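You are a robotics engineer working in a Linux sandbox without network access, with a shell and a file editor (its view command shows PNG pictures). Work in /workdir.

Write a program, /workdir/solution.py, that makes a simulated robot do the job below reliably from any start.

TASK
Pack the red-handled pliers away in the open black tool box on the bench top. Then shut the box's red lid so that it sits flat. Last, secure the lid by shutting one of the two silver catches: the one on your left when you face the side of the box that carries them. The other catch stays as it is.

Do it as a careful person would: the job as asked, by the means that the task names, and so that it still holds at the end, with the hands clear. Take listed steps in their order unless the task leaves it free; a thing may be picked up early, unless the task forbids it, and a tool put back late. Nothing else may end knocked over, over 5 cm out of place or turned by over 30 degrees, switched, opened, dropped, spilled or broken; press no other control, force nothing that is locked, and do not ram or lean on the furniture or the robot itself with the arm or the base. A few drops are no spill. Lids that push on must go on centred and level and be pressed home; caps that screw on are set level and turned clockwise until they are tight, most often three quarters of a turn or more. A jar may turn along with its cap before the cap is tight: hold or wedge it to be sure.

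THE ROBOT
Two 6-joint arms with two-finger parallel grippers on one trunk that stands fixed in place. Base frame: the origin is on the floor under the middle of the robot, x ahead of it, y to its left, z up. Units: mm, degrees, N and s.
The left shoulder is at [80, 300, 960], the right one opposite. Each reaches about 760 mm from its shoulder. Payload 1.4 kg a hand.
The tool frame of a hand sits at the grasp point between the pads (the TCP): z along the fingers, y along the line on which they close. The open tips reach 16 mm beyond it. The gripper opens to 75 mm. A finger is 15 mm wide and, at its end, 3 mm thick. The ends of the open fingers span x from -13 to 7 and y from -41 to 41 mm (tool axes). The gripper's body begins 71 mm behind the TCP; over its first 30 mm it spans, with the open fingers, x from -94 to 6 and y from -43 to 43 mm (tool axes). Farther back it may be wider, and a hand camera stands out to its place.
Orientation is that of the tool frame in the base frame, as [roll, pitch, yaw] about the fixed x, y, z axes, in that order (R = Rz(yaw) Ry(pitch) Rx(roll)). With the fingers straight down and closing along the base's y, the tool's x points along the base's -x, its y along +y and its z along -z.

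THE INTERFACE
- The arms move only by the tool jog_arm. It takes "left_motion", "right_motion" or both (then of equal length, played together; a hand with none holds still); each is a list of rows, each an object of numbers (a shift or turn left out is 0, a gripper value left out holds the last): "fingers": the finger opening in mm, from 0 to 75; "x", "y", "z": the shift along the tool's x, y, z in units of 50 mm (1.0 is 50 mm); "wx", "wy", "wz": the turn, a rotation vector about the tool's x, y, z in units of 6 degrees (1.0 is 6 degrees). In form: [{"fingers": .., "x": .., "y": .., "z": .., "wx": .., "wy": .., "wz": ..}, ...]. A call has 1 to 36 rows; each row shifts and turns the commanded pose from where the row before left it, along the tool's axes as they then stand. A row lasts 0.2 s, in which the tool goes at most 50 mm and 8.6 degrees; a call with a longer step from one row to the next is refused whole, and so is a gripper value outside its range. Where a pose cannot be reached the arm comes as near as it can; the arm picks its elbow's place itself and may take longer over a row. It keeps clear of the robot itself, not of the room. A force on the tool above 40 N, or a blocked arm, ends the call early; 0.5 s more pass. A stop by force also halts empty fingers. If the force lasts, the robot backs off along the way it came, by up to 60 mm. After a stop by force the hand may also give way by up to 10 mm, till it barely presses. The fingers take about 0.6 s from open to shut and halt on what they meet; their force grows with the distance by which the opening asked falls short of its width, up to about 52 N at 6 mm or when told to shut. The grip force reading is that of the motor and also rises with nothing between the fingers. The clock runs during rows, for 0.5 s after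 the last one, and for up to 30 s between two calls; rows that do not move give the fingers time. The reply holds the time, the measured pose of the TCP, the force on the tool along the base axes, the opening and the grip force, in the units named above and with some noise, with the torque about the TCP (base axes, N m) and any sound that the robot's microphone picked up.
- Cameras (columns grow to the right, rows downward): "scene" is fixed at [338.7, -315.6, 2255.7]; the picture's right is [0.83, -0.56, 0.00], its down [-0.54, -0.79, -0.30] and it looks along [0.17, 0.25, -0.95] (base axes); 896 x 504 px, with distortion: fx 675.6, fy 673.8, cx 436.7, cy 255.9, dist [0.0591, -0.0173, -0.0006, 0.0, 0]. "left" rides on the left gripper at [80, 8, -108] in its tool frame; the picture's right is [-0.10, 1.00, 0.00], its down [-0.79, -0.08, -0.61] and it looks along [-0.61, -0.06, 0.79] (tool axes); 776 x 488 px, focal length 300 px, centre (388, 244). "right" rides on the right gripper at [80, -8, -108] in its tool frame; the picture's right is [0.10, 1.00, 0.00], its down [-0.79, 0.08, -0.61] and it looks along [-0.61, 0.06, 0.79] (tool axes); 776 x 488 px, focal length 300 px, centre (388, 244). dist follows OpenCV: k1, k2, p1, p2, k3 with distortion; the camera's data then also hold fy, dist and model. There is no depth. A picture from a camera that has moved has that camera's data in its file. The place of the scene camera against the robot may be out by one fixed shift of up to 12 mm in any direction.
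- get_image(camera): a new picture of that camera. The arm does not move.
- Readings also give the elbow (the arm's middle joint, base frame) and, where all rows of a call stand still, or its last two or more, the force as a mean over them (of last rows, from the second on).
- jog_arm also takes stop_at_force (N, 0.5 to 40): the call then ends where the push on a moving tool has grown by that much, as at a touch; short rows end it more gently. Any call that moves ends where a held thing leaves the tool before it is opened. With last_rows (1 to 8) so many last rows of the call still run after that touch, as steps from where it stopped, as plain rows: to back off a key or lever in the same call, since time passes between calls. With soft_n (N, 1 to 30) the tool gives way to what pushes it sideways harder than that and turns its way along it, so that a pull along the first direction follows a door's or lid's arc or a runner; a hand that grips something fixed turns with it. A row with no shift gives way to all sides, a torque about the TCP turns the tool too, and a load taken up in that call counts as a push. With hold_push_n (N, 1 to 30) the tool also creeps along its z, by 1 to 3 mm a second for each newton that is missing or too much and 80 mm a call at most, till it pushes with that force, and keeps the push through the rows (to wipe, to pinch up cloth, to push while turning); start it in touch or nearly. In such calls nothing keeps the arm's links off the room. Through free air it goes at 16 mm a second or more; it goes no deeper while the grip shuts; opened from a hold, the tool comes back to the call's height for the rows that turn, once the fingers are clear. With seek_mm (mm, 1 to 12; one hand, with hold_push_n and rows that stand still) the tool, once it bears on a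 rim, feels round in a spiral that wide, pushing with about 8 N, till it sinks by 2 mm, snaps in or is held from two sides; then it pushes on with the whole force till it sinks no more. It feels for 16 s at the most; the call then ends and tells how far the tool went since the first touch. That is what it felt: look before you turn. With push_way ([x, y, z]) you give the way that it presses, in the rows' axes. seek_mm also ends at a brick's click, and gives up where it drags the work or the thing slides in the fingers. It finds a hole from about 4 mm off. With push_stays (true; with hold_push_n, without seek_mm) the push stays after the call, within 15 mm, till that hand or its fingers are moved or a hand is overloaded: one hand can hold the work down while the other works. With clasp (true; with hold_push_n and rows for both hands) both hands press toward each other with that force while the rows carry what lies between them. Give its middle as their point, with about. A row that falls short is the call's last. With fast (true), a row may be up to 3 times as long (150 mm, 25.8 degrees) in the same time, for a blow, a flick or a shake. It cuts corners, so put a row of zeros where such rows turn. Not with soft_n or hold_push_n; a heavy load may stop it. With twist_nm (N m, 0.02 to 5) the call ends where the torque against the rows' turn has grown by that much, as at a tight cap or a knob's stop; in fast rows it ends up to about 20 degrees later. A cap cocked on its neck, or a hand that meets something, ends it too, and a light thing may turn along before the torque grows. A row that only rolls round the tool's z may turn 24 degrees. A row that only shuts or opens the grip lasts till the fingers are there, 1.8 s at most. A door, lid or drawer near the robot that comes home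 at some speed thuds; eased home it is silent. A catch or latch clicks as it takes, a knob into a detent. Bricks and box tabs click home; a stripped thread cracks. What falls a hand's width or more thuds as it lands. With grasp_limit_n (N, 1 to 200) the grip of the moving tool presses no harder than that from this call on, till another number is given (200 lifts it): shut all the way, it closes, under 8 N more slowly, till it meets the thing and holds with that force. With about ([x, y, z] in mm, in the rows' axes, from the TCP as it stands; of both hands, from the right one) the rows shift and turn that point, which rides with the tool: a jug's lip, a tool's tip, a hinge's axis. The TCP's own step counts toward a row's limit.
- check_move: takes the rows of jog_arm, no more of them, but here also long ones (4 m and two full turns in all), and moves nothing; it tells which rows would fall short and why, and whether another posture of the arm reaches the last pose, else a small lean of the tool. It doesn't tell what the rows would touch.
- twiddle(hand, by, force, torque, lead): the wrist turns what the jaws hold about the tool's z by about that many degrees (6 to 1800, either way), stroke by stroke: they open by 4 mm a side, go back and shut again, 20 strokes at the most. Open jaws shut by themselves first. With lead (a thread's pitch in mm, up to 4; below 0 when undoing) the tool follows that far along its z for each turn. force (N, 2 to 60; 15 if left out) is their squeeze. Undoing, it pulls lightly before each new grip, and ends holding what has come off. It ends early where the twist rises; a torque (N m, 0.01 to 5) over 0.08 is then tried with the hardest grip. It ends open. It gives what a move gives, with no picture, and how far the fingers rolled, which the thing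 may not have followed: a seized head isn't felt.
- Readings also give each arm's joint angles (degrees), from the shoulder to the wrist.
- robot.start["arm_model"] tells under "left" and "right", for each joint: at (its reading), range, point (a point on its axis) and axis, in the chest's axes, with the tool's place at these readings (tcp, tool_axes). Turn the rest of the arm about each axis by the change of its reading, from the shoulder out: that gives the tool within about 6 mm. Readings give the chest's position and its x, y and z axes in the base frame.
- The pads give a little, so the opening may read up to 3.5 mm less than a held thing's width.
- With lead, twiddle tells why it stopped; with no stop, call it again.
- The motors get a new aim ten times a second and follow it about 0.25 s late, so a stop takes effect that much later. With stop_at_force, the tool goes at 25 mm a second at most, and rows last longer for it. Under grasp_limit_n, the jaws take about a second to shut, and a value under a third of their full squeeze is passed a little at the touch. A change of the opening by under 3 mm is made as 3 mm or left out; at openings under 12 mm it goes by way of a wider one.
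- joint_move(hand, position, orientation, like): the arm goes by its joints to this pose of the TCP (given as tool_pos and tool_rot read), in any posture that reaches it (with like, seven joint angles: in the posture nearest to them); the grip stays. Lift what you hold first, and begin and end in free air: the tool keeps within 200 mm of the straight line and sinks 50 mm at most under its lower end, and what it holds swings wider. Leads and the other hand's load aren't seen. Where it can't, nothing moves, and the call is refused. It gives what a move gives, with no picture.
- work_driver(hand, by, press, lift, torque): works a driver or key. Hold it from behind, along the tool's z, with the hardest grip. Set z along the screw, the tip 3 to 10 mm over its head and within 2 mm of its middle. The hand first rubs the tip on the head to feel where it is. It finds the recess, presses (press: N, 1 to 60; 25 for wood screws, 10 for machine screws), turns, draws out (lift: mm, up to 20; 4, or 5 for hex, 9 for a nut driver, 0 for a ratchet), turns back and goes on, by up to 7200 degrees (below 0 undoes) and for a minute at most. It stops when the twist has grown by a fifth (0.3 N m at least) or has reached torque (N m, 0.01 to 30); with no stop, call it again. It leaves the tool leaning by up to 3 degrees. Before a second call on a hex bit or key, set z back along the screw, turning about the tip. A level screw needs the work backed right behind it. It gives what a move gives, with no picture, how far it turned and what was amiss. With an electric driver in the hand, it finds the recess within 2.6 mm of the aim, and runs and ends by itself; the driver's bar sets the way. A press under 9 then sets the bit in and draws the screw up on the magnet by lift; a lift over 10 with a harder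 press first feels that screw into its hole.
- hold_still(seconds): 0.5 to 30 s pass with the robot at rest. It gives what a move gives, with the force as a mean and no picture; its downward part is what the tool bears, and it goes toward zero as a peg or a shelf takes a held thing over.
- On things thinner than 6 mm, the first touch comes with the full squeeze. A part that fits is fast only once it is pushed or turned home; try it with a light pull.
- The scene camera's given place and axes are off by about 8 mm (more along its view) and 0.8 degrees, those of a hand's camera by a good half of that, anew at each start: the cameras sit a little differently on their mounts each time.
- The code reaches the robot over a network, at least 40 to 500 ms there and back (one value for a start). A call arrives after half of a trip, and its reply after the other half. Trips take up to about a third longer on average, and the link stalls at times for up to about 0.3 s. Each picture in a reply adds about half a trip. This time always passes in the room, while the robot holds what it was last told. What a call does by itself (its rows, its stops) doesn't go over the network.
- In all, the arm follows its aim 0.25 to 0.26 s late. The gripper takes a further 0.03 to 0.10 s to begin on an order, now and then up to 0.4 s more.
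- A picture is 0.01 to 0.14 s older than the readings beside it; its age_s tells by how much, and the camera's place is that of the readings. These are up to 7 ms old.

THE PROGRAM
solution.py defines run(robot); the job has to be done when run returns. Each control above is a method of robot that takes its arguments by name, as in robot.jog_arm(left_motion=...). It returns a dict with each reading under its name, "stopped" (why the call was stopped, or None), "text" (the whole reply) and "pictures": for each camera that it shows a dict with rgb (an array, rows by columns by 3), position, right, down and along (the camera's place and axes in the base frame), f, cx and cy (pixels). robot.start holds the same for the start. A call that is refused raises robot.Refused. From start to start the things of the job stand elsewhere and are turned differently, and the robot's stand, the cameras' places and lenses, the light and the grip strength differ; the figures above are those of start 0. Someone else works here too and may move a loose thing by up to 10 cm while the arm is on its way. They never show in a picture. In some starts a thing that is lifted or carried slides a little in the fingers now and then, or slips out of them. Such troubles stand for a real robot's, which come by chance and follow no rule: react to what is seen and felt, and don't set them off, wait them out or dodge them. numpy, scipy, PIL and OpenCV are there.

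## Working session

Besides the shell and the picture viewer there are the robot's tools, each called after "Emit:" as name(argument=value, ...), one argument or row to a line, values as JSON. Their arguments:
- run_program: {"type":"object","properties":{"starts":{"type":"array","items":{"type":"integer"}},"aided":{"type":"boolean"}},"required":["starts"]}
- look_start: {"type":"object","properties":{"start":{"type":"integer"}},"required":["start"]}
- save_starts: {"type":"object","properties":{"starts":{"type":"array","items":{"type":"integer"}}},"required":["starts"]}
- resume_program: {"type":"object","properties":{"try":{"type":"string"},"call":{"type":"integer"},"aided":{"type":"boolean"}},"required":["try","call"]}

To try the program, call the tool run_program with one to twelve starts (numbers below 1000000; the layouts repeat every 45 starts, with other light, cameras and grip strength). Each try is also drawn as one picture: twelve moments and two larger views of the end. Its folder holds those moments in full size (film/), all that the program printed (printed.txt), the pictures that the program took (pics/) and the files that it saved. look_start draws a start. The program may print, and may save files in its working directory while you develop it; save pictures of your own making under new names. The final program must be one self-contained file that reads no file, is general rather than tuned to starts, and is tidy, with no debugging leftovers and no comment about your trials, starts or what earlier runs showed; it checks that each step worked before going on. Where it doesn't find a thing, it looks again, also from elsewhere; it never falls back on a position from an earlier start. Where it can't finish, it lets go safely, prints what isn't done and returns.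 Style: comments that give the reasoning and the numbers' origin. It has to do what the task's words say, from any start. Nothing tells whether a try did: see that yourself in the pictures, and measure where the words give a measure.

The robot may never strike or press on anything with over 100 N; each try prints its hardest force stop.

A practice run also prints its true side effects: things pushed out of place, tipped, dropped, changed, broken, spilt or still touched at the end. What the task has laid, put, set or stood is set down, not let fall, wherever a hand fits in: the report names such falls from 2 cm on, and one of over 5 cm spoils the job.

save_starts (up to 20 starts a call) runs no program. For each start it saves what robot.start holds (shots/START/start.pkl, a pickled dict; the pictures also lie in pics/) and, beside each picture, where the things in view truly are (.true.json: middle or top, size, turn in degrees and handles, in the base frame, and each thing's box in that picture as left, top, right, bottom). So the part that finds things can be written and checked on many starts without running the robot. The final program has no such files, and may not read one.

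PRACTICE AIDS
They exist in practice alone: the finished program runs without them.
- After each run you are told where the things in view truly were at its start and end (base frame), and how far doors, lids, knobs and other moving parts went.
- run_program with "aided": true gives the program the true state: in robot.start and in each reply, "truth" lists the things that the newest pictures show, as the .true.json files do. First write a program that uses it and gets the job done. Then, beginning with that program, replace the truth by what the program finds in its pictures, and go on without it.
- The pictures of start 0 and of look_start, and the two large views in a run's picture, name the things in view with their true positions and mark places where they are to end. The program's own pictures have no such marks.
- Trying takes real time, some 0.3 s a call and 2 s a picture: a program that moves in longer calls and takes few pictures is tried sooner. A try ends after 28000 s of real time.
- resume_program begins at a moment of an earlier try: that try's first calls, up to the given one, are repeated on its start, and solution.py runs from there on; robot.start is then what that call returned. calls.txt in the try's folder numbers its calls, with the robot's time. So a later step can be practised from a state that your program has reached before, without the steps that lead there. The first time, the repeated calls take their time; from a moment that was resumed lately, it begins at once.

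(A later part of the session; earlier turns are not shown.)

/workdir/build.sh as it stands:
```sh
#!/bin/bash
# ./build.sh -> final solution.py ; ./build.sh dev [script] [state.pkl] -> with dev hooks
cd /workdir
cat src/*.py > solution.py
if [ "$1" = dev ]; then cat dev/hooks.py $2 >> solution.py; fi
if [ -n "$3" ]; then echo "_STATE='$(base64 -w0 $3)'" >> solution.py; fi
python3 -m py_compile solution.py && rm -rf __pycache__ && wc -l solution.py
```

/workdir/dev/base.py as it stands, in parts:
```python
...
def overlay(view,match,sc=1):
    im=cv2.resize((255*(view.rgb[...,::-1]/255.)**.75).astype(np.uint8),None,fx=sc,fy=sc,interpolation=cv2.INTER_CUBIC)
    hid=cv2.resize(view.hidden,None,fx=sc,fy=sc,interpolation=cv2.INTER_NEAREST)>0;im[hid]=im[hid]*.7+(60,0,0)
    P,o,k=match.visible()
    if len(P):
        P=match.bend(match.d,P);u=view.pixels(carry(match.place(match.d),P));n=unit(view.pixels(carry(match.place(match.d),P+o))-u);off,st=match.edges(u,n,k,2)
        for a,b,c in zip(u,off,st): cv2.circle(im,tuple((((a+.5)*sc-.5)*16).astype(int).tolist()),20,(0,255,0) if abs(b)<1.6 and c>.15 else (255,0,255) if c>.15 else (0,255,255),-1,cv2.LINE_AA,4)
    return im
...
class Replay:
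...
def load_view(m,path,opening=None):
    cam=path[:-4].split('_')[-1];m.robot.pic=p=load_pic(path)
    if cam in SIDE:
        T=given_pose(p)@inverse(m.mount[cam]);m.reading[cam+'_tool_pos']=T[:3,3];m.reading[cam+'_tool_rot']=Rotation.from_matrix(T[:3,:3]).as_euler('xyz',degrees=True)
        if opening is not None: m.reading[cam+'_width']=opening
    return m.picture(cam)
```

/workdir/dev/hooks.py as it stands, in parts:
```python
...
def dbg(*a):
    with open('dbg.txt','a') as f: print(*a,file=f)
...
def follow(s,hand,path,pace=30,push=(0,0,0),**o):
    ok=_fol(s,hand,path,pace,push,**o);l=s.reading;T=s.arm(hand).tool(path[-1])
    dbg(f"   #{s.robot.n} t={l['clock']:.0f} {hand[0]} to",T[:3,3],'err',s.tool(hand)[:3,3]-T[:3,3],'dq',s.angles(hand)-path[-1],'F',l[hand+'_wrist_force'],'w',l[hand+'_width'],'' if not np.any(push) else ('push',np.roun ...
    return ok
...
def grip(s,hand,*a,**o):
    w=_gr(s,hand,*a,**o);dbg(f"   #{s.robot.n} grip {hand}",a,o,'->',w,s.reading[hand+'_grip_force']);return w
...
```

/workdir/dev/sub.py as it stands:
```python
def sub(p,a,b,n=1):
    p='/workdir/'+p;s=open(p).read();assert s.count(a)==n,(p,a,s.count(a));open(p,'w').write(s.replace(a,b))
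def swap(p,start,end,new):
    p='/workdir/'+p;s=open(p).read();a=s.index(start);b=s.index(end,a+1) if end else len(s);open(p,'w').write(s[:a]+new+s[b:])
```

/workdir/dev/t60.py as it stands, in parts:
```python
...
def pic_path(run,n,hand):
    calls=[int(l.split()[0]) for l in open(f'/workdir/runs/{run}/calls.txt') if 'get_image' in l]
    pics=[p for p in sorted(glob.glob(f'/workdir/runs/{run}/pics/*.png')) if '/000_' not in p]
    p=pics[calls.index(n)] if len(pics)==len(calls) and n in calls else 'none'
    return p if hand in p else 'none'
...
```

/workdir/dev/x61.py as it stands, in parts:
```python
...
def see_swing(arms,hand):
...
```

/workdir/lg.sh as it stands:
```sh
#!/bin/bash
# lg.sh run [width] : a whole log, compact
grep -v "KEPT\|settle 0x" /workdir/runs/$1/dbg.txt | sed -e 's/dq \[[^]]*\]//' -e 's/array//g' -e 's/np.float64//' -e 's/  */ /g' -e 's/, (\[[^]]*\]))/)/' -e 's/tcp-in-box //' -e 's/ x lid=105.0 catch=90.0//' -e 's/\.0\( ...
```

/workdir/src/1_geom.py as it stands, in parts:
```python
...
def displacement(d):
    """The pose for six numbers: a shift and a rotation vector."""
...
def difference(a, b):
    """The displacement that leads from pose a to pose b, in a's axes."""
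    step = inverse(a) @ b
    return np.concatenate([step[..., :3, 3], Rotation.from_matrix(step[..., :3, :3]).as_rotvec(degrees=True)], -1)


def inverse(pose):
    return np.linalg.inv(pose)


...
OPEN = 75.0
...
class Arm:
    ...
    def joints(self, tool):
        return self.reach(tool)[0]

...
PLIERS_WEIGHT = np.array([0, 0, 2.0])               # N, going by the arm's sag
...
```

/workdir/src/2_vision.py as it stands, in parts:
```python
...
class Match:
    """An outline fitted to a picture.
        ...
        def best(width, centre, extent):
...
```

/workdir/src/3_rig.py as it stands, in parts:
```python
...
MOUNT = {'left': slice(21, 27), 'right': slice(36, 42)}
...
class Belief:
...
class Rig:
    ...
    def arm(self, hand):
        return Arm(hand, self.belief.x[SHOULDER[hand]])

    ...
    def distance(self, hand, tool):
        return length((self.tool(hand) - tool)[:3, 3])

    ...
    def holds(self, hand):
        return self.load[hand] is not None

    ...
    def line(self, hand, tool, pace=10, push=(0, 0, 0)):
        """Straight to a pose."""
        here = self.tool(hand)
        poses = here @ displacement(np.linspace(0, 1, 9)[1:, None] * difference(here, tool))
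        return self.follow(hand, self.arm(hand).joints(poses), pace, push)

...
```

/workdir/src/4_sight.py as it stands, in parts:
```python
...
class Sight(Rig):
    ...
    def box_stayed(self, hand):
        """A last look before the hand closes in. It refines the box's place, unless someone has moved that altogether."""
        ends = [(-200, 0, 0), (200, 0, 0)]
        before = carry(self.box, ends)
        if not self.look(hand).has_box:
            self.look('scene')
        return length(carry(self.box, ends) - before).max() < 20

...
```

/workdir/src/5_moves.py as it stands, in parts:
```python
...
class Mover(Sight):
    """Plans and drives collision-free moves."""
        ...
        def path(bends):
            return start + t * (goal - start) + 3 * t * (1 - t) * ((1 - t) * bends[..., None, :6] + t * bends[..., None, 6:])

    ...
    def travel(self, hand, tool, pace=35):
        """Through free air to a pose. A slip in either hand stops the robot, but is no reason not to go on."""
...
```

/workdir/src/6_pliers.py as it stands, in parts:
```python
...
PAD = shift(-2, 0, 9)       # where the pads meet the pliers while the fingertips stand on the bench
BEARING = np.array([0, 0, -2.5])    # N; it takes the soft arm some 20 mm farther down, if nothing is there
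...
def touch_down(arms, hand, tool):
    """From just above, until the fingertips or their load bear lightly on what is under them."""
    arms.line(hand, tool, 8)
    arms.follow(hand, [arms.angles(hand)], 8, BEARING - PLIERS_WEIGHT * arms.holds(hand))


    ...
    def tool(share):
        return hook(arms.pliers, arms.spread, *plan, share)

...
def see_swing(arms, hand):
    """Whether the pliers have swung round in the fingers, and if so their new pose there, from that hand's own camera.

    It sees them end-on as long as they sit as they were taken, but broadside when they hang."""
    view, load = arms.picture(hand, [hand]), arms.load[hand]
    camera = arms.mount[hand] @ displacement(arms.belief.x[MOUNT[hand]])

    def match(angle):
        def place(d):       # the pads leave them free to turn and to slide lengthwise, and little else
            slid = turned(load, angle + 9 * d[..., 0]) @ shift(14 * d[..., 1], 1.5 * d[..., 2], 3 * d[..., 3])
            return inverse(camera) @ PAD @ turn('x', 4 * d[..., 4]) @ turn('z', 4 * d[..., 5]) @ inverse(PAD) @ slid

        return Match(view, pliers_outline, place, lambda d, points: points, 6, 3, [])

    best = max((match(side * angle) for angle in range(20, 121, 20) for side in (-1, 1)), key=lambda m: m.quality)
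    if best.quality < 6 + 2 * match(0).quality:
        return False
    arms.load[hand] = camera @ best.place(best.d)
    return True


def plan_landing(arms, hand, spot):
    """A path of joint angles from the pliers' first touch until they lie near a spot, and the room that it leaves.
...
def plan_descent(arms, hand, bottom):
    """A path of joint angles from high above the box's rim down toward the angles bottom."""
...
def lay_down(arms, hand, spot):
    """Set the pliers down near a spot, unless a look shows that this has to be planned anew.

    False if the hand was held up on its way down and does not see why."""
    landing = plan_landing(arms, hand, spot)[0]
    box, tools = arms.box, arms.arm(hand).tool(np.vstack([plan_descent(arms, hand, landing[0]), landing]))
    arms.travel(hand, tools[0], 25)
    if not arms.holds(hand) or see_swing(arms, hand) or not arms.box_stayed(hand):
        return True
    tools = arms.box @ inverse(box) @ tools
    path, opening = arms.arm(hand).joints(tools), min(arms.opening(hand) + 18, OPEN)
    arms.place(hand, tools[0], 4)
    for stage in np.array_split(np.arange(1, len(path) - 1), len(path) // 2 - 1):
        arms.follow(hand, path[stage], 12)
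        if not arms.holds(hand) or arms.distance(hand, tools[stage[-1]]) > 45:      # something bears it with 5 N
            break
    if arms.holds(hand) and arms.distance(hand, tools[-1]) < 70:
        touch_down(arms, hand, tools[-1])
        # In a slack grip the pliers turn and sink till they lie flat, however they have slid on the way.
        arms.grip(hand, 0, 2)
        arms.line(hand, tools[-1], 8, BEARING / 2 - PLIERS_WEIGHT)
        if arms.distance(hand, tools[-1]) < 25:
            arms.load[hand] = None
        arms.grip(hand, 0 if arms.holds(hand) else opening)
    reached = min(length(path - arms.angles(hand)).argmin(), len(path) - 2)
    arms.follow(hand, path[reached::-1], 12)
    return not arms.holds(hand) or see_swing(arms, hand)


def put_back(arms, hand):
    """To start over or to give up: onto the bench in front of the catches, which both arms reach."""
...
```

View /tmp/m.png

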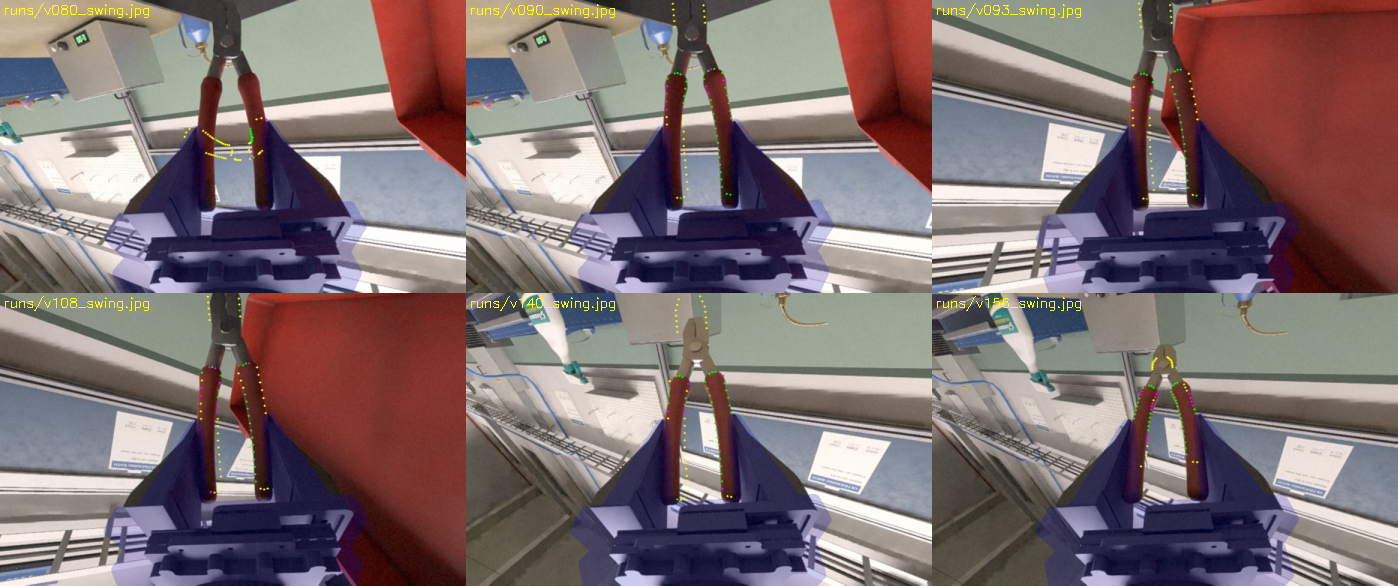

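```bash
cd /workdir && cat dev/t60.py | head -60; ls runs/047_start14/pics | head -50; ls runs/047_start14/*.pkl
```

```text
exec(open('/workdir/dev/base.py').read())
import re
def turned(load,angle): return PAD@turn('y',angle)@inverse(PAD)@load
def own(m,view,hand):
    cam=inverse(m.mount[hand]@displacement(m.belief.x[MOUNT[hand]]));tries=[]
    for a in sorted(range(-100,101,20),key=abs):
        def pose(d,a=a): return PAD@displacement(d[...,:6]*(6,1,6,3,7,3))@inverse(PAD)@turned(m.load[hand],a)
        t=Match(view,pliers_outline,lambda d,pose=pose:cam@pose(d),lambda d,p:p,6,3,[]);t.load=pose(t.d);t.a=a;tries.append(t)
    return tries
def states(run):
    L=open(f'/workdir/runs/{run}/dbg.txt').read()
    for n,hand in re.findall(r'== lay_down #(\d+) (\w+)',L):
        f=f'/workdir/runs/{run}/state_{n}.pkl'
        if not os.path.exists(f): continue
        d,x,c,extra=pickle.load(open(f,'rb'));m=Mover.__new__(Mover);m.__dict__.update(d);m.belief=Belief(x,c);m.robot=Replay()
        nums=[int(k) for k in re.findall(r'#(\d+) look '+hand,L) if int(k)>int(n)]
        if nums and nums[0]-int(n)<6: yield m,hand,nums[0]
def pic_path(run,n,hand):
    calls=[int(l.split()[0]) for l in open(f'/workdir/runs/{run}/calls.txt') if 'get_image' in l]
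    pics=[p for p in sorted(glob.glob(f'/workdir/runs/{run}/pics/*.png')) if '/000_' not in p]
    p=pics[calls.index(n)] if len(pics)==len(calls) and n in calls else 'none'
    return p if hand in p else 'none'
if __name__=='__main__':
  os.makedirs('/tmp/own',exist_ok=True)
  for r in sys.argv[1:]:
    for run in sorted(map(os.path.basename,glob.glob(f'/workdir/runs/{r}*'))):
        for m,hand,n in states(run):
            p=pic_path(run,n,hand)
            if not os.path.exists(p) or m.load[hand] is None: print(run,n,'no pic');continue
            v=load_view(m,p);t0=time.time();T=own(m,v,hand);b=max(T,key=lambda t:t.found*t.share);H=inverse(m.load[hand])@PAD
            d=difference(inverse(PAD)@m.load[hand],inverse(PAD)@b.load);H2=inverse(b.load)@PAD
            print(run,n,hand,'x',round(H[0,3]),'away' if (H[0,0]<0)==(H[0,3]<0) else 'toward','best',b.a,int(b.found),b.seen,'pivot',d[3:],'pad at',H2[:3,3],' | ',' '.join(f'{t.a}:{int(t.found)}/{t.seen}' for t in sorted(T,key=lambda t:-t.found*t.share)[1:3]),f'0:{int(T[0].found)}/{T[0].seen}',round(time.time()-t0,1),flush=True)
            cv2.imwrite(f'/tmp/own/{run}_{n}.jpg',overlay(v,b))
000_left.json
000_left.png
000_right.json
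000_right.png
000_scene.json
000_scene.png
001_scene.json
001_scene.png
005_scene.json
005_scene.png
010_left.json
010_left.png
013_left.json
013_left.png
016_left.json
016_left.png
022_right.json
022_right.png
025_right.json
025_right.png
027_right.json
027_right.png
030_scene.json
030_scene.png
033_right.json
033_right.png
037_right.json
037_right.png
038_scene.json
038_scene.png
041_right.json
041_right.png
045_right.json
045_right.png
054_scene.json
054_scene.png
059_scene.json
059_scene.png
061_scene.json
061_scene.png
063_scene.json
063_scene.png
065_scene.json
065_scene.png
067_scene.json
067_scene.png
069_scene.json
069_scene.png
071_scene.json
071_scene.png
runs/047_start14/state_109.pkl
runs/047_start14/state_124.pkl
runs/047_start14/state_141.pkl
runs/047_start14/state_157.pkl
runs/047_start14/state_179.pkl
runs/047_start14/state_188.pkl
runs/047_start14/state_204.pkl
runs/047_start14/state_24.pkl
runs/047_start14/state_30.pkl
runs/047_start14/state_40.pkl
runs/047_start14/state_71.pkl
runs/047_start14/state_91.pkl
```

```bash
cd /workdir && cat > dev/t63.py <<'EOF'
__name__='x';exec(open('/workdir/dev/t60.py').read())
def shrink(v,share):
    v.maps=np.stack([cv2.resize(m,None,fx=share,fy=share,interpolation=cv2.INTER_AREA) for m in v.maps])
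    v.hidden=cv2.resize(v.hidden,None,fx=share,fy=share,interpolation=cv2.INTER_NEAREST)
    v.rgb=cv2.resize(v.rgb,None,fx=share,fy=share,interpolation=cv2.INTER_AREA)
    v.focal,v.centre=v.focal*share,(v.centre+.5)*share-.5
    return v
def cases(run):
    L=open(f'/workdir/runs/{run}/dbg.txt').read()
    for kind,n,hand in re.findall(r'== (lay_down|hand_over) #(\d+) (\w+)',L):
        f=f'/workdir/runs/{run}/state_{n}.pkl';hand=hand if kind=='lay_down' else 'right'
        if not os.path.exists(f): continue
        nums=[int(k) for k in re.findall(r'#(\d+) (?:see_swing|look) '+hand,L) if int(k)>int(n)]
        if not nums or nums[0]-int(n)>(25 if run.startswith('047') else 6): continue
        yield f,hand,pic_path(run,nums[0],hand),nums[0]
def test(run,f,hand,p,n):
    out=[]
    for share in SH:
        d,x,c,extra=pickle.load(open(f,'rb'));m=Mover.__new__(Mover);m.__dict__.update(d);m.belief=Belief(x,c);m.robot=Replay()
        if not os.path.exists(p) or m.load[hand] is None: return
        load_view(m,p);ms=[];M0=Match.__init__;L=m.load[hand];pic=m.picture
        m.picture=lambda *a:shrink(pic(*a),share)
        def mi(s,*a): M0(s,*a);ms.append(s)
        Match.__init__=mi;ok=see_swing(m,hand);Match.__init__=M0
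        b=max(ms[:-1],key=lambda m:m.quality);cam=m.mount[hand]@displacement(m.belief.x[MOUNT[hand]]);B=cam@b.place(b.d);H=inverse(L)@PAD
        out.append(f'{b.quality:4.1f}({b.seen:2d}) as {ms[-1].quality:4.1f}({ms[-1].seen:2d}) {difference(L,B)[4]:4.0f}')
    print(run[:3]+run[9:],n,hand[0],round(H[0,3]),' | '.join(out),flush=True)
    cv2.imwrite(f'/tmp/own/{run}_{n}.jpg',cv2.resize(overlay(b.view,b),(776,488)))
SH=(1,.5,.35);os.makedirs('/tmp/own',exist_ok=True)
for r in sys.argv[1:]:
    if r=='044':
        for p in sorted(glob.glob('/workdir/runs/044_start60/pics/*right.png')): test('044_start60','/workdir/runs/044_start60/state_0.pkl','right',p,int(os.path.basename(p)[:3]))
    else:
        for run in sorted(map(os.path.basename,glob.glob(f'/workdir/runs/{r}*'))):
            for c in cases(run): test(run,*c)
EOF
./build.sh dev; grep -n "def load_view" -A12 dev/base.py; (timeout 550 python3 dev/t63.py 047 044 046 > /tmp/a.txt 2>&1 &  timeout 550 python3 dev/t63.py 042 043 > /tmp/b.txt 2>&1; wait); cat /tmp/a.txt /tmp/b.txt
```

```text
1928 solution.py
39:def load_view(m,path,opening=None):
40-    cam=path[:-4].split('_')[-1];m.robot.pic=p=load_pic(path)
41-    if cam in SIDE:
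42-        T=given_pose(p)@inverse(m.mount[cam]);m.reading[cam+'_tool_pos']=T[:3,3];m.reading[cam+'_tool_rot']=Rotation.from_matrix(T[:3,:3]).as_euler('xyz',degrees=True)
43-        if opening is not None: m.reading[cam+'_width']=opening
44-    return m.picture(cam)
04714 80 l -29 18.3(67) as  4.4(73)  100 | 33.3(75) as  7.1(74)   71 | 34.7(75) as  8.6(73)   71
04714 93 l -38 15.0(64) as 11.4(64)   16 | 14.5(62) as 11.0(66)   17 | 17.8(44) as 11.2(65)  114
04714 111 l -38 17.3(63) as 13.8(65)   16 | 22.1(62) as 23.4(65)   18 | 29.9(74) as 28.4(65)  -15
04714 126 l -38 12.7(66) as 15.5(66)   18 | 26.9(72) as 21.6(67)  -15 | 32.0(75) as 24.2(66)  -31
04714 143 l -38 16.6(78) as 13.7(70)  -52 | 27.7(73) as 18.8(69)  -30 | 36.5(77) as 27.2(68)  -48
04714 159 l -54 18.3(71) as 19.0(72)   10 | 30.8(78) as 31.1(74)  -27 | 43.7(77) as 40.9(74)  -33
04714 206 l -29 17.5(70) as 16.3(75)    4 | 35.7(70) as 32.9(70)    5 | 40.1(70) as 35.7(70)    6
04715 49 r 49  0.6(79) as  0.0(27)  -57 |  0.8(79) as  0.0(27)  -62 |  1.3(78) as  0.0(28)  -57
0472 60 r -26  0.3(59) as  0.0(82)  122 |  0.6(59) as  0.0(81)  122 |  0.6(60) as  0.1(81)  122
04460 55 r 58  4.0(82) as  0.0(23)  -35 |  8.5(52) as  0.0(23) -102 | 10.1(72) as  0.0(22)  -29
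04460 56 r 58  4.9(81) as  0.0(23)  -39 | 13.1(83) as  0.0(23)  -35 | 10.1(72) as  0.0(22)  -29
04460 63 r 58  2.8(80) as  0.0(23)  -68 |  5.4(47) as  0.0(23)  -24 |  6.8(78) as  0.0(22)  -76
04460 66 r 58  7.4(44) as  0.0(23) -106 | 10.8(45) as  0.0(23) -105 | 11.3(43) as  0.0(22) -104
04460 67 r 58  8.2(44) as  0.0(23) -106 | 11.6(83) as  0.0(23)  -36 | 12.0(44) as  0.0(22) -105
04460 76 r 58  7.6(38) as  0.0(23) -110 | 12.4(39) as  0.0(23) -108 | 12.6(42) as  0.0(22) -106
04460 79 r 58  9.5(38) as  0.0(23) -112 | 13.6(39) as  0.0(23) -106 | 13.7(42) as  0.0(22) -104
04460 82 r 58 16.0(39) as  0.7(24) -112 | 18.2(40) as 12.4(29) -110 | 17.8(41) as 15.2(29) -107
04460 83 r 58 17.3(39) as  5.6(30) -115 | 18.2(29) as 11.2(29)   -8 | 18.7(42) as 13.8(29) -107
04460 94 r 58 16.1(42) as  0.4(25) -111 | 19.6(46) as  3.0(27) -105 | 25.1(46) as 13.8(29) -105
0463 86 l 46  0.1(29) as  0.0( 0)   20 |  0.0(25) as  7.7(22)   20 |  0.0(26) as 12.6(23)   20
04245 35 r 58  3.0(27) as  5.0(24)    7 |  3.5(74) as  9.8(26)  -38 |  4.9(74) as 17.0(26)  -38
04246 60 l 55  5.9(38) as  3.7(33)    1 | 12.6(23) as  4.9(40)  -20 | 14.8(27) as 11.6(31)  -20
04248 58 l 55 40.2(78) as  0.0(23)  -79 | 47.7(78) as  0.0(23)  -78 | 51.8(79) as  0.0(25)  -77
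04248 65 l 55 29.5(75) as  0.0(22)  -88 | 49.6(75) as  0.0(22)  -85 | 52.7(73) as  0.0(25)  -41
04248 73 l 55 26.8(51) as  0.0(22) -105 | 34.6(51) as  0.0(22) -105 | 37.2(52) as  0.0(25)  -96
04248 80 l 55 17.8(41) as  0.0(22) -117 | 25.9(42) as  0.0(21) -114 | 26.9(43) as  0.0(24) -108
04249 47 r -46 14.3(76) as 15.9(77)    6 | 30.8(78) as 27.5(77)   12 | 37.0(76) as 32.5(77)   35
04250 54 l 55 11.1(23) as  4.3(23)  -20 | 14.7(22) as  6.3(23)  -20 | 27.5(35) as 12.6(23)    2
04251 67 l -29 21.8(77) as 21.8(77)   -2 | 35.1(77) as 35.1(77)   -4 | 47.7(78) as 49.3(78)   -4
04252 74 l -29 28.0(79) as 25.6(79)   -5 | 41.5(81) as 31.2(80)   -8 | 37.8(80) as 33.8(80)   -7
04256 46 r 58 12.0(30) as 10.8(30)   -1 | 20.8(30) as 20.8(30)    1 |  6.3(31) as 21.6(29)   14
04260 37 r 58 20.5(50) as  0.0(40) -103 | 24.0(51) as  0.6(28)  -95 | 25.4(54) as  4.0(30)  -86
04260 50 r 58 34.3(82) as  0.0(22)  -78 | 48.8(84) as  0.0(23)  -77 | 55.0(84) as  0.0(22)  -77
04270 69 l 55  4.3(23) as  3.4(24)    1 |  6.0(24) as  5.3(23)    8 |  4.7(26) as  8.2(24)   14
04315 39 r 58 24.3(37) as 24.3(37)   -2 | 27.2(40) as 25.6(40)   -3 | 28.7(38) as 25.3(38)   -1
0433 53 l 55 12.6(23) as 12.6(23)    2 | 18.4(24) as 19.2(23)   -0 | 17.6(25) as 18.4(24)   -4
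04348 84 l 55  6.9(42) as  2.0(24)  -25 | 10.1(32) as  5.3(27)  -22 | 13.4(33) as  6.8(25)   -5
04359 77 l 61 24.5(50) as 17.5(48)   -6 | 38.7(50) as 33.6(50)   -6 | 40.5(50) as 40.5(50)   -6
04360 37 r 58 10.7(27) as 12.5(26)    2 | 11.6(25) as 13.9(26)   -3 | 16.0(25) as 15.4(26)   -4
04369 49 r 58 17.4(42) as 18.7(42)   -5 | 25.7(35) as 26.7(36)   -2 | 24.3(30) as 26.5(34)   10
```

```bash
cd /workdir && python3 - <<'EOF'
import sys;sys.path.insert(0,'dev')
from sub import *
p='src/6_pliers.py'
sub(p,"if best.quality < 6 + 2 * match(0).quality:","if best.quality < 4 + 2 * match(0).quality:")
swap(p,"    landing = plan_landing(arms, hand, spot)[0]\n","    reached = min(",'''    landing = plan_landing(arms, hand, spot)[0]
    descent = plan_descent(arms, hand, landing[0])
    box, tools = arms.box, arms.arm(hand).tool(np.vstack([descent, landing]))
    arms.travel(hand, tools[0], 25)
    if not arms.holds(hand) or see_swing(arms, hand) or not arms.box_stayed(hand):
        return True
    tools = arms.box @ inverse(box) @ tools
    path, opening = arms.arm(hand).joints(tools), min(arms.opening(hand) + 18, OPEN)
    arms.place(hand, tools[0], 4)
    for stage in np.array_split(np.arange(1, len(path) - 1), len(path) // 2 - 1):
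        if stage[0] == len(descent):        # hanging pliers now stand on one end, and have to turn between the pads
            arms.grip(hand, 0, 15)
        arms.follow(hand, path[stage], 12)
        if not arms.holds(hand) or arms.distance(hand, tools[stage[-1]]) > 45:      # something bears it with 5 N
            break
    if arms.holds(hand) and arms.distance(hand, tools[-1]) < 70:
        touch_down(arms, hand, tools[-1])
        # In a slack grip the pliers turn and sink till they lie flat, however they have slid on the way.
        arms.grip(hand, 0, 2)
        arms.line(hand, tools[-1], 8, BEARING / 2 - PLIERS_WEIGHT)
        if arms.distance(hand, tools[-1]) < 25:
            arms.load[hand] = None
            arms.grip(hand, opening)
    if arms.holds(hand):
        arms.grip(hand, 0)
''')
EOF
cat dev/sub.py; sed -n '/^def lay_down/,/^def put_back/p' src/6_pliers.py | tail -12; cat dev/x60.py; grep -n "" runs/047_start14/calls.txt | sed -n '76,84p' | cut -c1-150
```

```text
def sub(p,a,b,n=1):
    p='/workdir/'+p;s=open(p).read();assert s.count(a)==n,(p,a,s.count(a));open(p,'w').write(s.replace(a,b))
def swap(p,start,end,new):
    p='/workdir/'+p;s=open(p).read();a=s.index(start);b=s.index(end,a+1) if end else len(s);open(p,'w').write(s[:a]+new+s[b:])
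        arms.line(hand, tools[-1], 8, BEARING / 2 - PLIERS_WEIGHT)
        if arms.distance(hand, tools[-1]) < 25:
            arms.load[hand] = None
            arms.grip(hand, opening)
    if arms.holds(hand):
        arms.grip(hand, 0)
    reached = min(length(path - arms.angles(hand)).argmin(), len(path) - 2)
    arms.follow(hand, path[reached::-1], 12)
    return not arms.holds(hand) or see_swing(arms, hand)


def put_back(arms, hand):
def run(robot):
    arms,_=resume(Mover,robot);arms.reading=robot.start
    for h in SIDE: arms.lose_aim(h)
    for _ in range(3):
        if not attempt(arms,pack_pliers): break
        attempt(arms,stand_clear);attempt(arms,Mover.survey)
    snap(arms,'scene')
76:76 164.7 s jog_arm
77:77 164.8 s get_image
78:78 166.1 s jog_arm
79:79 166.2 s get_image
80:80 166.4 s get_image
81:81 168.1 s get_image
82:82 169.9 s jog_arm
83:83 171.5 s jog_arm
84:84 173.7 s jog_arm
```

```bash
cd /workdir && ./build.sh dev && timeout 500 python3 dev/sim.py 15 14 2>&1 | tail -3 && ./build.sh dev dev/x60.py runs/047_start14/state_71.pkl
```

```text
1933 solution.py
15 dry ok 17.9
14 dry ok 25.0
1941 solution.py
```

Emit:
resume_program(
  try="047_start14",
  call=78,
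  aided=true,
)

```text
start 14: the program ran to its end; ended at 226 s after 29 calls; force stops 0; side effects: none; picture: runs/048_start14/film.png
truly, at the start (base frame, mm): pliers middle [585.0, -245.0, 868.0], turned -61.0 degrees; tool box top [723.0, 64.0, 863.0], turned 2.0 degrees; tool box lid middle [717.0, 239.0, 1078.0], turned to 105.0 degrees (shut 0.0, open 105.0); tool box left catch middle [616.0, -82.0, 939.0], turned to 90.0 degrees (shut 0.0, open 90.0); rubber mallet middle [650.0, 500.0, 889.0], turned -80.0 degrees; oily hose clamp middle [680.0, -426.0, 866.0], turned 0.0 degrees; oily hose clamp middle [680.0, -556.0, 866.0], turned 0.0 degrees; tool box middle [723.0, 64.0, 921.0], turned 2.0 degrees
truly, at the end (base frame, mm): pliers middle [732.0, 36.0, 872.0], turned 17.0 degrees; tool box top [723.0, 64.0, 863.0], turned 2.0 degrees; tool box lid middle [718.0, 239.0, 1078.0], turned to 105.0 degrees (shut 0.0, open 105.0); tool box left catch middle [616.0, -82.0, 939.0], turned to 90.0 degrees (shut 0.0, open 90.0); tool box middle [723.0, 64.0, 921.0], turned 2.0 degrees; tool box right catch middle [839.0, -75.0, 939.0], turned to 90.0 degrees (shut 0.0, open 90.0); rubber mallet middle [650.0, 500.0, 889.0], turned -80.0 degrees
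truly, parts that move: tool box lid turns from 0 (shut) to 105 (open) degrees: 105 at the start, 105 to 105 on the way, 105 at the end; tool box left catch turns from 0 (shut) to 90 (open) degrees: 90 at the start, 90 to 90 on the way, 90 at the end; tool box right catch turns from 0 (shut) to 90 (open) degrees: 90 at the start, 90 to 90 on the way, 90 at the end; ultrasonic bath timer knob turns from 0 (shut) to 270 (open) degrees: 0 at the start, 0 to 0 on the way, 0 at the end
```

```bash
cd /workdir && ./lg.sh 048_start14 110 | grep -v " look \| settle " | sed -e 's/ ol box@.*//' -e 's/F \[[^]]*\]//' | cut -c1-100
```

```text
 plan_landing left 19.5 points 1 steep 10 tilt [50, 50]
== lay_down #0 left 
 plan_landing left 19.5 points 1 steep 10 tilt [50, 50]
 #1 fix_aim left True
 #2 t=170 l to [ 699.2 67. 1115.1] err [-0.6 0.2 1.6]  w 53.8 
 #3 see_swing left True best 35 66 as is 20 72 moved [ 4.3 -0.9 -4.7 -0.9 -101.3 -0.2]
 #4 truth pliers@[707, 56, 1085]/-9.0/124
 plan_landing left 1.8 points 7 steep 48 tilt [79, 52]
== lay_down #4 left 
 plan_landing left 1.8 points 7 steep 48 tilt [79, 52]
 #5 t=178 l to [ 670.5 97.8 1119. ] err [ 2. 0.2 -8.3]  w 53.8 
 #6 see_swing left False best 22 64 as is 21 67 moved [-0. -0. 0. 0. 0. -0.]
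 #9 t=182 l to [ 670.6 97.7 1119. ] err [ 1.7 0.2 -7.9]  w 53.8 
 #11 t=185 l to [ 682.8 96.3 1089.2] err [-3. -0.5 8.6]  w 53.8 
 #12 t=187 l to [ 692.8 96.1 1059. ] err [-3.1 0.2 9.1]  w 53.8 
 #13 t=189 l to [ 700.7 97.2 1028.5] err [-2.2 -0.9 10.2]  w 53.8 
 #14 t=191 l to [706.5 99.3 997.8] err [-1.6 -1.3 10.1]  w 53.8 
 #15 t=193 l to [710.1 102.6 967.3] err [-1.1 -0.7 10.2]  w 53.8 
 #16 grip left (0, 15) {} -> 54.1 17.6
 #17 t=196 l to [705. 94.7 948.7] err [ 2.3 1.6 10. ]  w 54.1 
 #18 t=198 l to [702.7 75.1 923.6] err [ 5.2 0.5 28.5]  w 54.1 
 #19 t=200 l to [714.7 56.8 891.8] err [ 5.1 -9. 29. ]  w 54.1 
 #20 t=203 l to [724.7 50.1 889.4] err [ 4.2 -8.8 27. ]  w 54.1 
 #21 t=205 l to [728.9 41.3 916.5] err [ -7.4 -0.1 -20. ]  w 54.1 ('push', [0, 0, -4])
 #22 grip left (0, 2) {} -> 54.3 6.5
 #23 t=208 l to [724.7 50.1 889.4] err [-4. -6.9 6. ]  w 54.3 ('push', [0, 0, -3])
 #24 grip left (71.8,) {} -> 71.2 0.1
 #25 t=216 l to [ 670.6 97.7 1119. ] err [ 0.3 -0. -0.4]  w 71.4 
 #26 truth pliers@[732, 36, 872]/17.0/179
 #27 t=223 l to [ 549.2 35.9 1076.5] err [0.4 1.5 1.4]  w 71.4 
 #28 pliers True (59, 92) tries 16 [749.6 38.4 17.5] 0 [([732, 36, 872], 17)]
 #29 truth pliers@[732, 36, 872]/17.0/179
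```

```bash
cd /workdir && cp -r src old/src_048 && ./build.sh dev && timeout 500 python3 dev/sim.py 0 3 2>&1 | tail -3
```

```text
1933 solution.py
0 dry ok 18.7
3 dry ok 21.5
```

Emit:
run_program(
  starts=[60,48,19,0,16,2,53,54,55,57],
  aided=true,
)

```text
start 60: the program ran to its end; ended at 451 s after 167 calls; force stops 0; side effects: none; picture: runs/049_start60/film.png
truly, at the start (base frame, mm): pliers middle [670.0, -211.0, 868.0], turned -120.0 degrees; tool box top [710.0, -2.0, 863.0], turned 0.0 degrees; tool box lid middle [710.0, 173.0, 1078.0], turned to 105.0 degrees (shut 0.0, open 105.0); tool box left catch middle [598.0, -145.0, 939.0], turned to 90.0 degrees (shut 0.0, open 90.0); rubber mallet middle [650.0, 450.0, 889.0], turned -80.0 degrees; oily hose clamp middle [680.0, -476.0, 866.0], turned 0.0 degrees; oily hose clamp middle [680.0, -606.0, 866.0], turned 0.0 degrees; tool box middle [710.0, -2.0, 921.0], turned 0.0 degrees
truly, at the end (base frame, mm): tool box lid middle [710.0, -6.0, 1026.0], turned to -0.0 degrees (shut 0.0, open 105.0); tool box left catch middle [598.0, -122.0, 986.0], turned to 0.0 degrees (shut 0.0, open 90.0); rubber mallet middle [650.0, 450.0, 889.0], turned -80.0 degrees
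truly, parts that move: tool box lid turns from 0 (shut) to 105 (open) degrees: 105 at the start, -0 to 105 on the way, -0 at the end; tool box left catch turns from 0 (shut) to 90 (open) degrees: 90 at the start, -0 to 90 on the way, 0 at the end; tool box right catch turns from 0 (shut) to 90 (open) degrees: 90 at the start, 90 to 90 on the way, 90 at the end

start 48: the program ran to its end; ended at 272 s after 121 calls; force stops 0; side effects: none; picture: runs/049_start48/film.png
truly, at the start (base frame, mm): pliers middle [578.0, -325.0, 868.0], turned 29.0 degrees; tool box top [668.0, 122.0, 863.0], turned -12.0 degrees; tool box lid middle [704.0, 294.0, 1078.0], turned to 105.0 degrees (shut 0.0, open 105.0); tool box left catch middle [529.0, 5.0, 939.0], turned to 90.0 degrees (shut 0.0, open 90.0); oily hose clamp middle [630.0, -476.0, 866.0], turned 0.0 degrees; rubber mallet middle [600.0, 450.0, 889.0], turned -80.0 degrees; oily hose clamp middle [630.0, -606.0, 866.0], turned 0.0 degrees; tool box middle [668.0, 122.0, 921.0], turned -12.0 degrees; tool box right catch middle [748.0, -41.0, 939.0], turned to 90.0 degrees (shut 0.0, open 90.0)
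truly, at the end (base frame, mm): tool box lid middle [667.0, 118.0, 1026.0], turned to -0.0 degrees (shut 0.0, open 105.0); tool box left catch middle [534.0, 27.0, 986.0], turned to 0.0 degrees (shut 0.0, open 90.0); rubber mallet middle [600.0, 450.0, 889.0], turned -80.0 degrees; oily hose clamp middle [630.0, -476.0, 866.0], turned 0.0 degrees
truly, parts that move: tool box lid turns from 0 (shut) to 105 (open) degrees: 105 at the start, -0 to 105 on the way, -0 at the end; tool box left catch turns from 0 (shut) to 90 (open) degrees: 90 at the start, 0 to 90 on the way, 0 at the end; tool box right catch turns from 0 (shut) to 90 (open) degrees: 90 at the start, 90 to 90 on the way, 90 at the end; vice jaw slides from 0 (shut) to 80 (open) mm: -0 at the start, -0 to -0 on the way, -0 at the end; vice screw bar turns from 0 (shut) to 200 (open) degrees: -0 at the start, -0 to -0 on the way, -0 at the end

start 19: the program ran to its end; ended at 341 s after 142 calls; force stops 0; side effects: none; picture: runs/049_start19/film.png
truly, at the start (base frame, mm): pliers middle [759.0, -187.0, 868.0], turned 122.0 degrees; tool box top [682.0, 131.0, 863.0], turned 22.0 degrees; tool box lid middle [617.0, 294.0, 1078.0], turned to 105.0 degrees (shut 0.0, open 105.0); tool box left catch middle [630.0, -43.0, 939.0], turned to 90.0 degrees (shut 0.0, open 90.0); oily hose clamp middle [630.0, -376.0, 866.0], turned 0.0 degrees; oily hose clamp middle [630.0, -506.0, 866.0], turned 0.0 degrees; rubber mallet middle [600.0, 550.0, 889.0], turned -80.0 degrees; tool box middle [682.0, 131.0, 921.0], turned 22.0 degrees
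truly, at the end (base frame, mm): tool box lid middle [684.0, 127.0, 1026.0], turned to -0.0 degrees (shut 0.0, open 105.0); tool box left catch middle [622.0, -22.0, 986.0], turned to 0.0 degrees (shut 0.0, open 90.0); rubber mallet middle [600.0, 550.0, 889.0], turned -80.0 degrees; oily hose clamp middle [630.0, -376.0, 866.0], turned 0.0 degrees; oily hose clamp middle [630.0, -506.0, 866.0], turned 0.0 degrees; greasy bearing middle [550.0, -650.0, 866.0], turned 0.0 degrees
truly, parts that move: tool box lid turns from 0 (shut) to 105 (open) degrees: 105 at the start, -0 to 105 on the way, -0 at the end; tool box left catch turns from 0 (shut) to 90 (open) degrees: 90 at the start, -0 to 90 on the way, 0 at the end; tool box right catch turns from 0 (shut) to 90 (open) degrees: 90 at the start, 90 to 90 on the way, 90 at the end; ultrasonic bath timer knob turns from 0 (shut) to 270 (open) degrees: 0 at the start, 0 to 0 on the way, 0 at the end; ultrasonic bath power button slides from 0 (shut) to 2 (open) mm: -0 at the start, -0 to -0 on the way, -0 at the end

start 0: the program ran to its end; ended at 265 s after 119 calls; force stops 0; side effects: none; picture: runs/049_start0/film.png
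truly, at the start (base frame, mm): pliers middle [610.0, -237.0, 868.0], turned -150.0 degrees; tool box top [677.0, -31.0, 863.0], turned 4.0 degrees; tool box lid middle [665.0, 144.0, 1078.0], turned to 105.0 degrees (shut 0.0, open 105.0); tool box left catch middle [575.0, -181.0, 939.0], turned to 90.0 degrees (shut 0.0, open 90.0); rubber mallet middle [600.0, 500.0, 889.0], turned -80.0 degrees; oily hose clamp middle [630.0, -426.0, 866.0], turned 0.0 degrees; oily hose clamp middle [630.0, -556.0, 866.0], turned 0.0 degrees; tool box middle [677.0, -31.0, 921.0], turned 4.0 degrees; steel angle bracket middle [810.0, 283.0, 885.0], turned -70.0 degrees; tool box right catch middle [799.0, -166.0, 939.0], turned to 90.0 degrees (shut 0.0, open 90.0)
truly, at the end (base frame, mm): tool box lid middle [677.0, -35.0, 1026.0], turned to -0.0 degrees (shut 0.0, open 105.0); tool box left catch middle [573.0, -159.0, 986.0], turned to 0.0 degrees (shut 0.0, open 90.0); rubber mallet middle [600.0, 500.0, 889.0], turned -80.0 degrees; oily hose clamp middle [630.0, -426.0, 866.0], turned 0.0 degrees; oily hose clamp middle [630.0, -556.0, 866.0], turned 0.0 degrees
truly, parts that move: tool box lid turns from 0 (shut) to 105 (open) degrees: 105 at the start, -0 to 105 on the way, -0 at the end; tool box left catch turns from 0 (shut) to 90 (open) degrees: 90 at the start, -0 to 90 on the way, 0 at the end; tool box right catch turns from 0 (shut) to 90 (open) degrees: 90 at the start, 90 to 90 on the way, 90 at the end; ultrasonic bath timer knob turns from 0 (shut) to 270 (open) degrees: 0 at the start, 0 to 0 on the way, 0 at the end; ultrasonic bath power button slides from 0 (shut) to 2 (open) mm: -0 at the start, -0 to -0 on the way, -0 at the end

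start 16: the program ran to its end; ended at 255 s after 105 calls; force stops 0; side effects: none; picture: runs/049_start16/film.png
truly, at the start (base frame, mm): pliers middle [578.0, -380.0, 868.0], turned -1.0 degrees; tool box top [675.0, -14.0, 863.0], turned -26.0 degrees; tool box lid middle [753.0, 143.0, 1078.0], turned to 105.0 degrees (shut 0.0, open 105.0); tool box left catch middle [511.0, -92.0, 939.0], turned to 90.0 degrees (shut 0.0, open 90.0); rubber mallet middle [600.0, 450.0, 889.0], turned -80.0 degrees; greasy bearing middle [550.0, -750.0, 866.0], turned 0.0 degrees; oily hose clamp middle [630.0, -606.0, 866.0], turned 0.0 degrees; oily hose clamp middle [630.0, -476.0, 866.0], turned 0.0 degrees; greasy bearing middle [550.0, -810.0, 866.0], turned 0.0 degrees; steel angle bracket middle [810.0, 360.0, 885.0], turned -70.0 degrees; tool box middle [675.0, -14.0, 921.0], turned -26.0 degrees
truly, at the end (base frame, mm): tool box lid middle [674.0, -18.0, 1026.0], turned to -0.0 degrees (shut 0.0, open 105.0); tool box left catch middle [522.0, -72.0, 986.0], turned to 0.0 degrees (shut 0.0, open 90.0); rubber mallet middle [600.0, 450.0, 889.0], turned -80.0 degrees; oily hose clamp middle [630.0, -476.0, 866.0], turned 0.0 degrees
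truly, parts that move: tool box lid turns from 0 (shut) to 105 (open) degrees: 105 at the start, -0 to 105 on the way, -0 at the end; tool box left catch turns from 0 (shut) to 90 (open) degrees: 90 at the start, -0 to 90 on the way, 0 at the end; tool box right catch turns from 0 (shut) to 90 (open) degrees: 90 at the start, 90 to 90 on the way, 90 at the end; spray bottle trigger turns from 0 (shut) to 20 (open) degrees: -0 at the start, -0 to -0 on the way, -0 at the end; ultrasonic bath timer knob turns from 0 (shut) to 270 (open) degrees: 0 at the start, 0 to 0 on the way, 0 at the end

start 2: the program ran to its end; ended at 275 s after 116 calls; force stops 0; side effects: none; picture: runs/049_start2/film.png
truly, at the start (base frame, mm): pliers middle [691.0, -287.0, 868.0], turned -6.0 degrees; tool box top [692.0, -43.0, 863.0], turned 10.0 degrees; tool box lid middle [663.0, 130.0, 1078.0], turned to 105.0 degrees (shut 0.0, open 105.0); tool box left catch middle [605.0, -203.0, 939.0], turned to 90.0 degrees (shut 0.0, open 90.0); rubber mallet middle [650.0, 350.0, 889.0], turned -80.0 degrees; tool box middle [692.0, -43.0, 921.0], turned 10.0 degrees; oily hose clamp middle [680.0, -576.0, 866.0], turned 0.0 degrees; vice screw bar middle [465.0, 700.0, 906.0], turned to -0.0 degrees (shut 0.0, open 200.0); vice jaw middle [540.0, 700.0, 930.0], slid to -0.0 (shut 0.0, open 80.0)
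truly, at the end (base frame, mm): tool box lid middle [693.0, -47.0, 1026.0], turned to -0.0 degrees (shut 0.0, open 105.0); tool box left catch middle [601.0, -180.0, 986.0], turned to 0.0 degrees (shut 0.0, open 90.0); rubber mallet middle [650.0, 350.0, 889.0], turned -80.0 degrees; vice screw bar middle [465.0, 700.0, 906.0], turned to -0.0 degrees (shut 0.0, open 200.0)
truly, parts that move: tool box lid turns from 0 (shut) to 105 (open) degrees: 105 at the start, -0 to 105 on the way, -0 at the end; tool box left catch turns from 0 (shut) to 90 (open) degrees: 90 at the start, -0 to 90 on the way, 0 at the end; vice screw bar turns from 0 (shut) to 200 (open) degrees: -0 at the start, -0 to -0 on the way, -0 at the end; vice jaw slides from 0 (shut) to 80 (open) mm: -0 at the start, -0 to -0 on the way, -0 at the end; tool box right catch turns from 0 (shut) to 90 (open) degrees: 90 at the start, 90 to 90 on the way, 90 at the end

start 53: the program ran to its end; ended at 315 s after 133 calls; force stops 0; side effects: none; picture: runs/049_start53/film.png
truly, at the start (base frame, mm): pliers middle [748.0, -181.0, 868.0], turned -82.0 degrees; tool box top [697.0, 152.0, 863.0], turned 1.0 degrees; tool box lid middle [693.0, 327.0, 1078.0], turned to 105.0 degrees (shut 0.0, open 105.0); tool box left catch middle [589.0, 6.0, 939.0], turned to 90.0 degrees (shut 0.0, open 90.0); oily hose clamp middle [680.0, -426.0, 866.0], turned 0.0 degrees; rubber mallet middle [650.0, 500.0, 889.0], turned -80.0 degrees; oily hose clamp middle [680.0, -556.0, 866.0], turned 0.0 degrees; tool box middle [697.0, 152.0, 921.0], turned 1.0 degrees; greasy bearing middle [600.0, -700.0, 866.0], turned 0.0 degrees
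truly, at the end (base frame, mm): tool box lid middle [697.0, 149.0, 1026.0], turned to -0.0 degrees (shut 0.0, open 105.0); tool box left catch middle [587.0, 30.0, 986.0], turned to 0.0 degrees (shut 0.0, open 90.0); rubber mallet middle [650.0, 500.0, 889.0], turned -80.0 degrees; oily hose clamp middle [680.0, -426.0, 866.0], turned 0.0 degrees
truly, parts that move: tool box lid turns from 0 (shut) to 105 (open) degrees: 105 at the start, -0 to 105 on the way, -0 at the end; tool box left catch turns from 0 (shut) to 90 (open) degrees: 90 at the start, -0 to 90 on the way, 0 at the end; tool box right catch turns from 0 (shut) to 90 (open) degrees: 90 at the start, 90 to 90 on the way, 90 at the end; ultrasonic bath timer knob turns from 0 (shut) to 270 (open) degrees: 0 at the start, 0 to 0 on the way, 0 at the end

start 54: the program ran to its end; ended at 313 s after 132 calls; force stops 0; side effects: none; picture: runs/049_start54/film.png
truly, at the start (base frame, mm): pliers middle [591.0, -258.0, 868.0], turned -106.0 degrees; tool box top [667.0, 71.0, 863.0], turned 7.0 degrees; tool box lid middle [645.0, 245.0, 1078.0], turned to 105.0 degrees (shut 0.0, open 105.0); tool box left catch middle [574.0, -85.0, 939.0], turned to 90.0 degrees (shut 0.0, open 90.0); oily hose clamp middle [630.0, -426.0, 866.0], turned 0.0 degrees; rubber mallet middle [600.0, 500.0, 889.0], turned -80.0 degrees; oily hose clamp middle [630.0, -556.0, 866.0], turned 0.0 degrees; tool box middle [667.0, 71.0, 921.0], turned 7.0 degrees
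truly, at the end (base frame, mm): tool box lid middle [668.0, 67.0, 1026.0], turned to -0.0 degrees (shut 0.0, open 105.0); tool box left catch middle [572.0, -63.0, 986.0], turned to 0.0 degrees (shut 0.0, open 90.0); rubber mallet middle [600.0, 500.0, 889.0], turned -80.0 degrees; oily hose clamp middle [630.0, -426.0, 866.0], turned 0.0 degrees; oily hose clamp middle [630.0, -556.0, 866.0], turned 0.0 degrees
truly, parts that move: tool box lid turns from 0 (shut) to 105 (open) degrees: 105 at the start, -0 to 105 on the way, -0 at the end; tool box left catch turns from 0 (shut) to 90 (open) degrees: 90 at the start, -0 to 90 on the way, 0 at the end; tool box right catch turns from 0 (shut) to 90 (open) degrees: 90 at the start, 90 to 90 on the way, 90 at the end; ultrasonic bath timer knob turns from 0 (shut) to 270 (open) degrees: 0 at the start, 0 to 0 on the way, 0 at the end

start 55: the program ran to its end; ended at 365 s after 144 calls; force stops 0; side effects: none; picture: runs/049_start55/film.png
truly, at the start (base frame, mm): pliers middle [708.0, -305.0, 868.0], turned -65.0 degrees; tool box top [710.0, 127.0, 863.0], turned 0.0 degrees; tool box lid middle [710.0, 302.0, 1078.0], turned to 105.0 degrees (shut 0.0, open 105.0); tool box left catch middle [598.0, -16.0, 939.0], turned to 90.0 degrees (shut 0.0, open 90.0); oily hose clamp middle [680.0, -476.0, 866.0], turned 0.0 degrees; rubber mallet middle [650.0, 450.0, 889.0], turned -80.0 degrees; oily hose clamp middle [680.0, -606.0, 866.0], turned 0.0 degrees; tool box middle [710.0, 127.0, 921.0], turned 0.0 degrees
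truly, at the end (base frame, mm): tool box lid middle [710.0, 123.0, 1026.0], turned to -0.0 degrees (shut 0.0, open 105.0); tool box left catch middle [598.0, 7.0, 986.0], turned to 0.0 degrees (shut 0.0, open 90.0); rubber mallet middle [650.0, 450.0, 889.0], turned -80.0 degrees
truly, parts that move: tool box lid turns from 0 (shut) to 105 (open) degrees: 105 at the start, -0 to 105 on the way, -0 at the end; tool box left catch turns from 0 (shut) to 90 (open) degrees: 90 at the start, 0 to 90 on the way, 0 at the end; tool box right catch turns from 0 (shut) to 90 (open) degrees: 90 at the start, 90 to 90 on the way, 90 at the end

start 57: the program ran to its end; ended at 308 s after 112 calls; force stops 0; side effects: none; picture: runs/049_start57/film.png
truly, at the start (base frame, mm): pliers middle [640.0, -130.0, 868.0], turned -17.0 degrees; tool box top [684.0, 144.0, 863.0], turned 0.0 degrees; tool box lid middle [683.0, 319.0, 1078.0], turned to 105.0 degrees (shut 0.0, open 105.0); tool box left catch middle [573.0, 0.0, 939.0], turned to 90.0 degrees (shut 0.0, open 90.0); oily hose clamp middle [630.0, -426.0, 866.0], turned 0.0 degrees; rubber mallet middle [600.0, 500.0, 889.0], turned -80.0 degrees; oily hose clamp middle [630.0, -556.0, 866.0], turned 0.0 degrees; tool box middle [684.0, 144.0, 921.0], turned 0.0 degrees
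truly, at the end (base frame, mm): tool box lid middle [684.0, 140.0, 1026.0], turned to -0.0 degrees (shut 0.0, open 105.0); tool box left catch middle [573.0, 23.0, 986.0], turned to 0.0 degrees (shut 0.0, open 90.0); rubber mallet middle [600.0, 500.0, 889.0], turned -80.0 degrees; oily hose clamp middle [630.0, -426.0, 866.0], turned 0.0 degrees
truly, parts that move: tool box lid turns from 0 (shut) to 105 (open) degrees: 105 at the start, -0 to 105 on the way, -0 at the end; tool box left catch turns from 0 (shut) to 90 (open) degrees: 90 at the start, -0 to 90 on the way, 0 at the end; tool box right catch turns from 0 (shut) to 90 (open) degrees: 90 at the start, 90 to 90 on the way, 90 at the end
```

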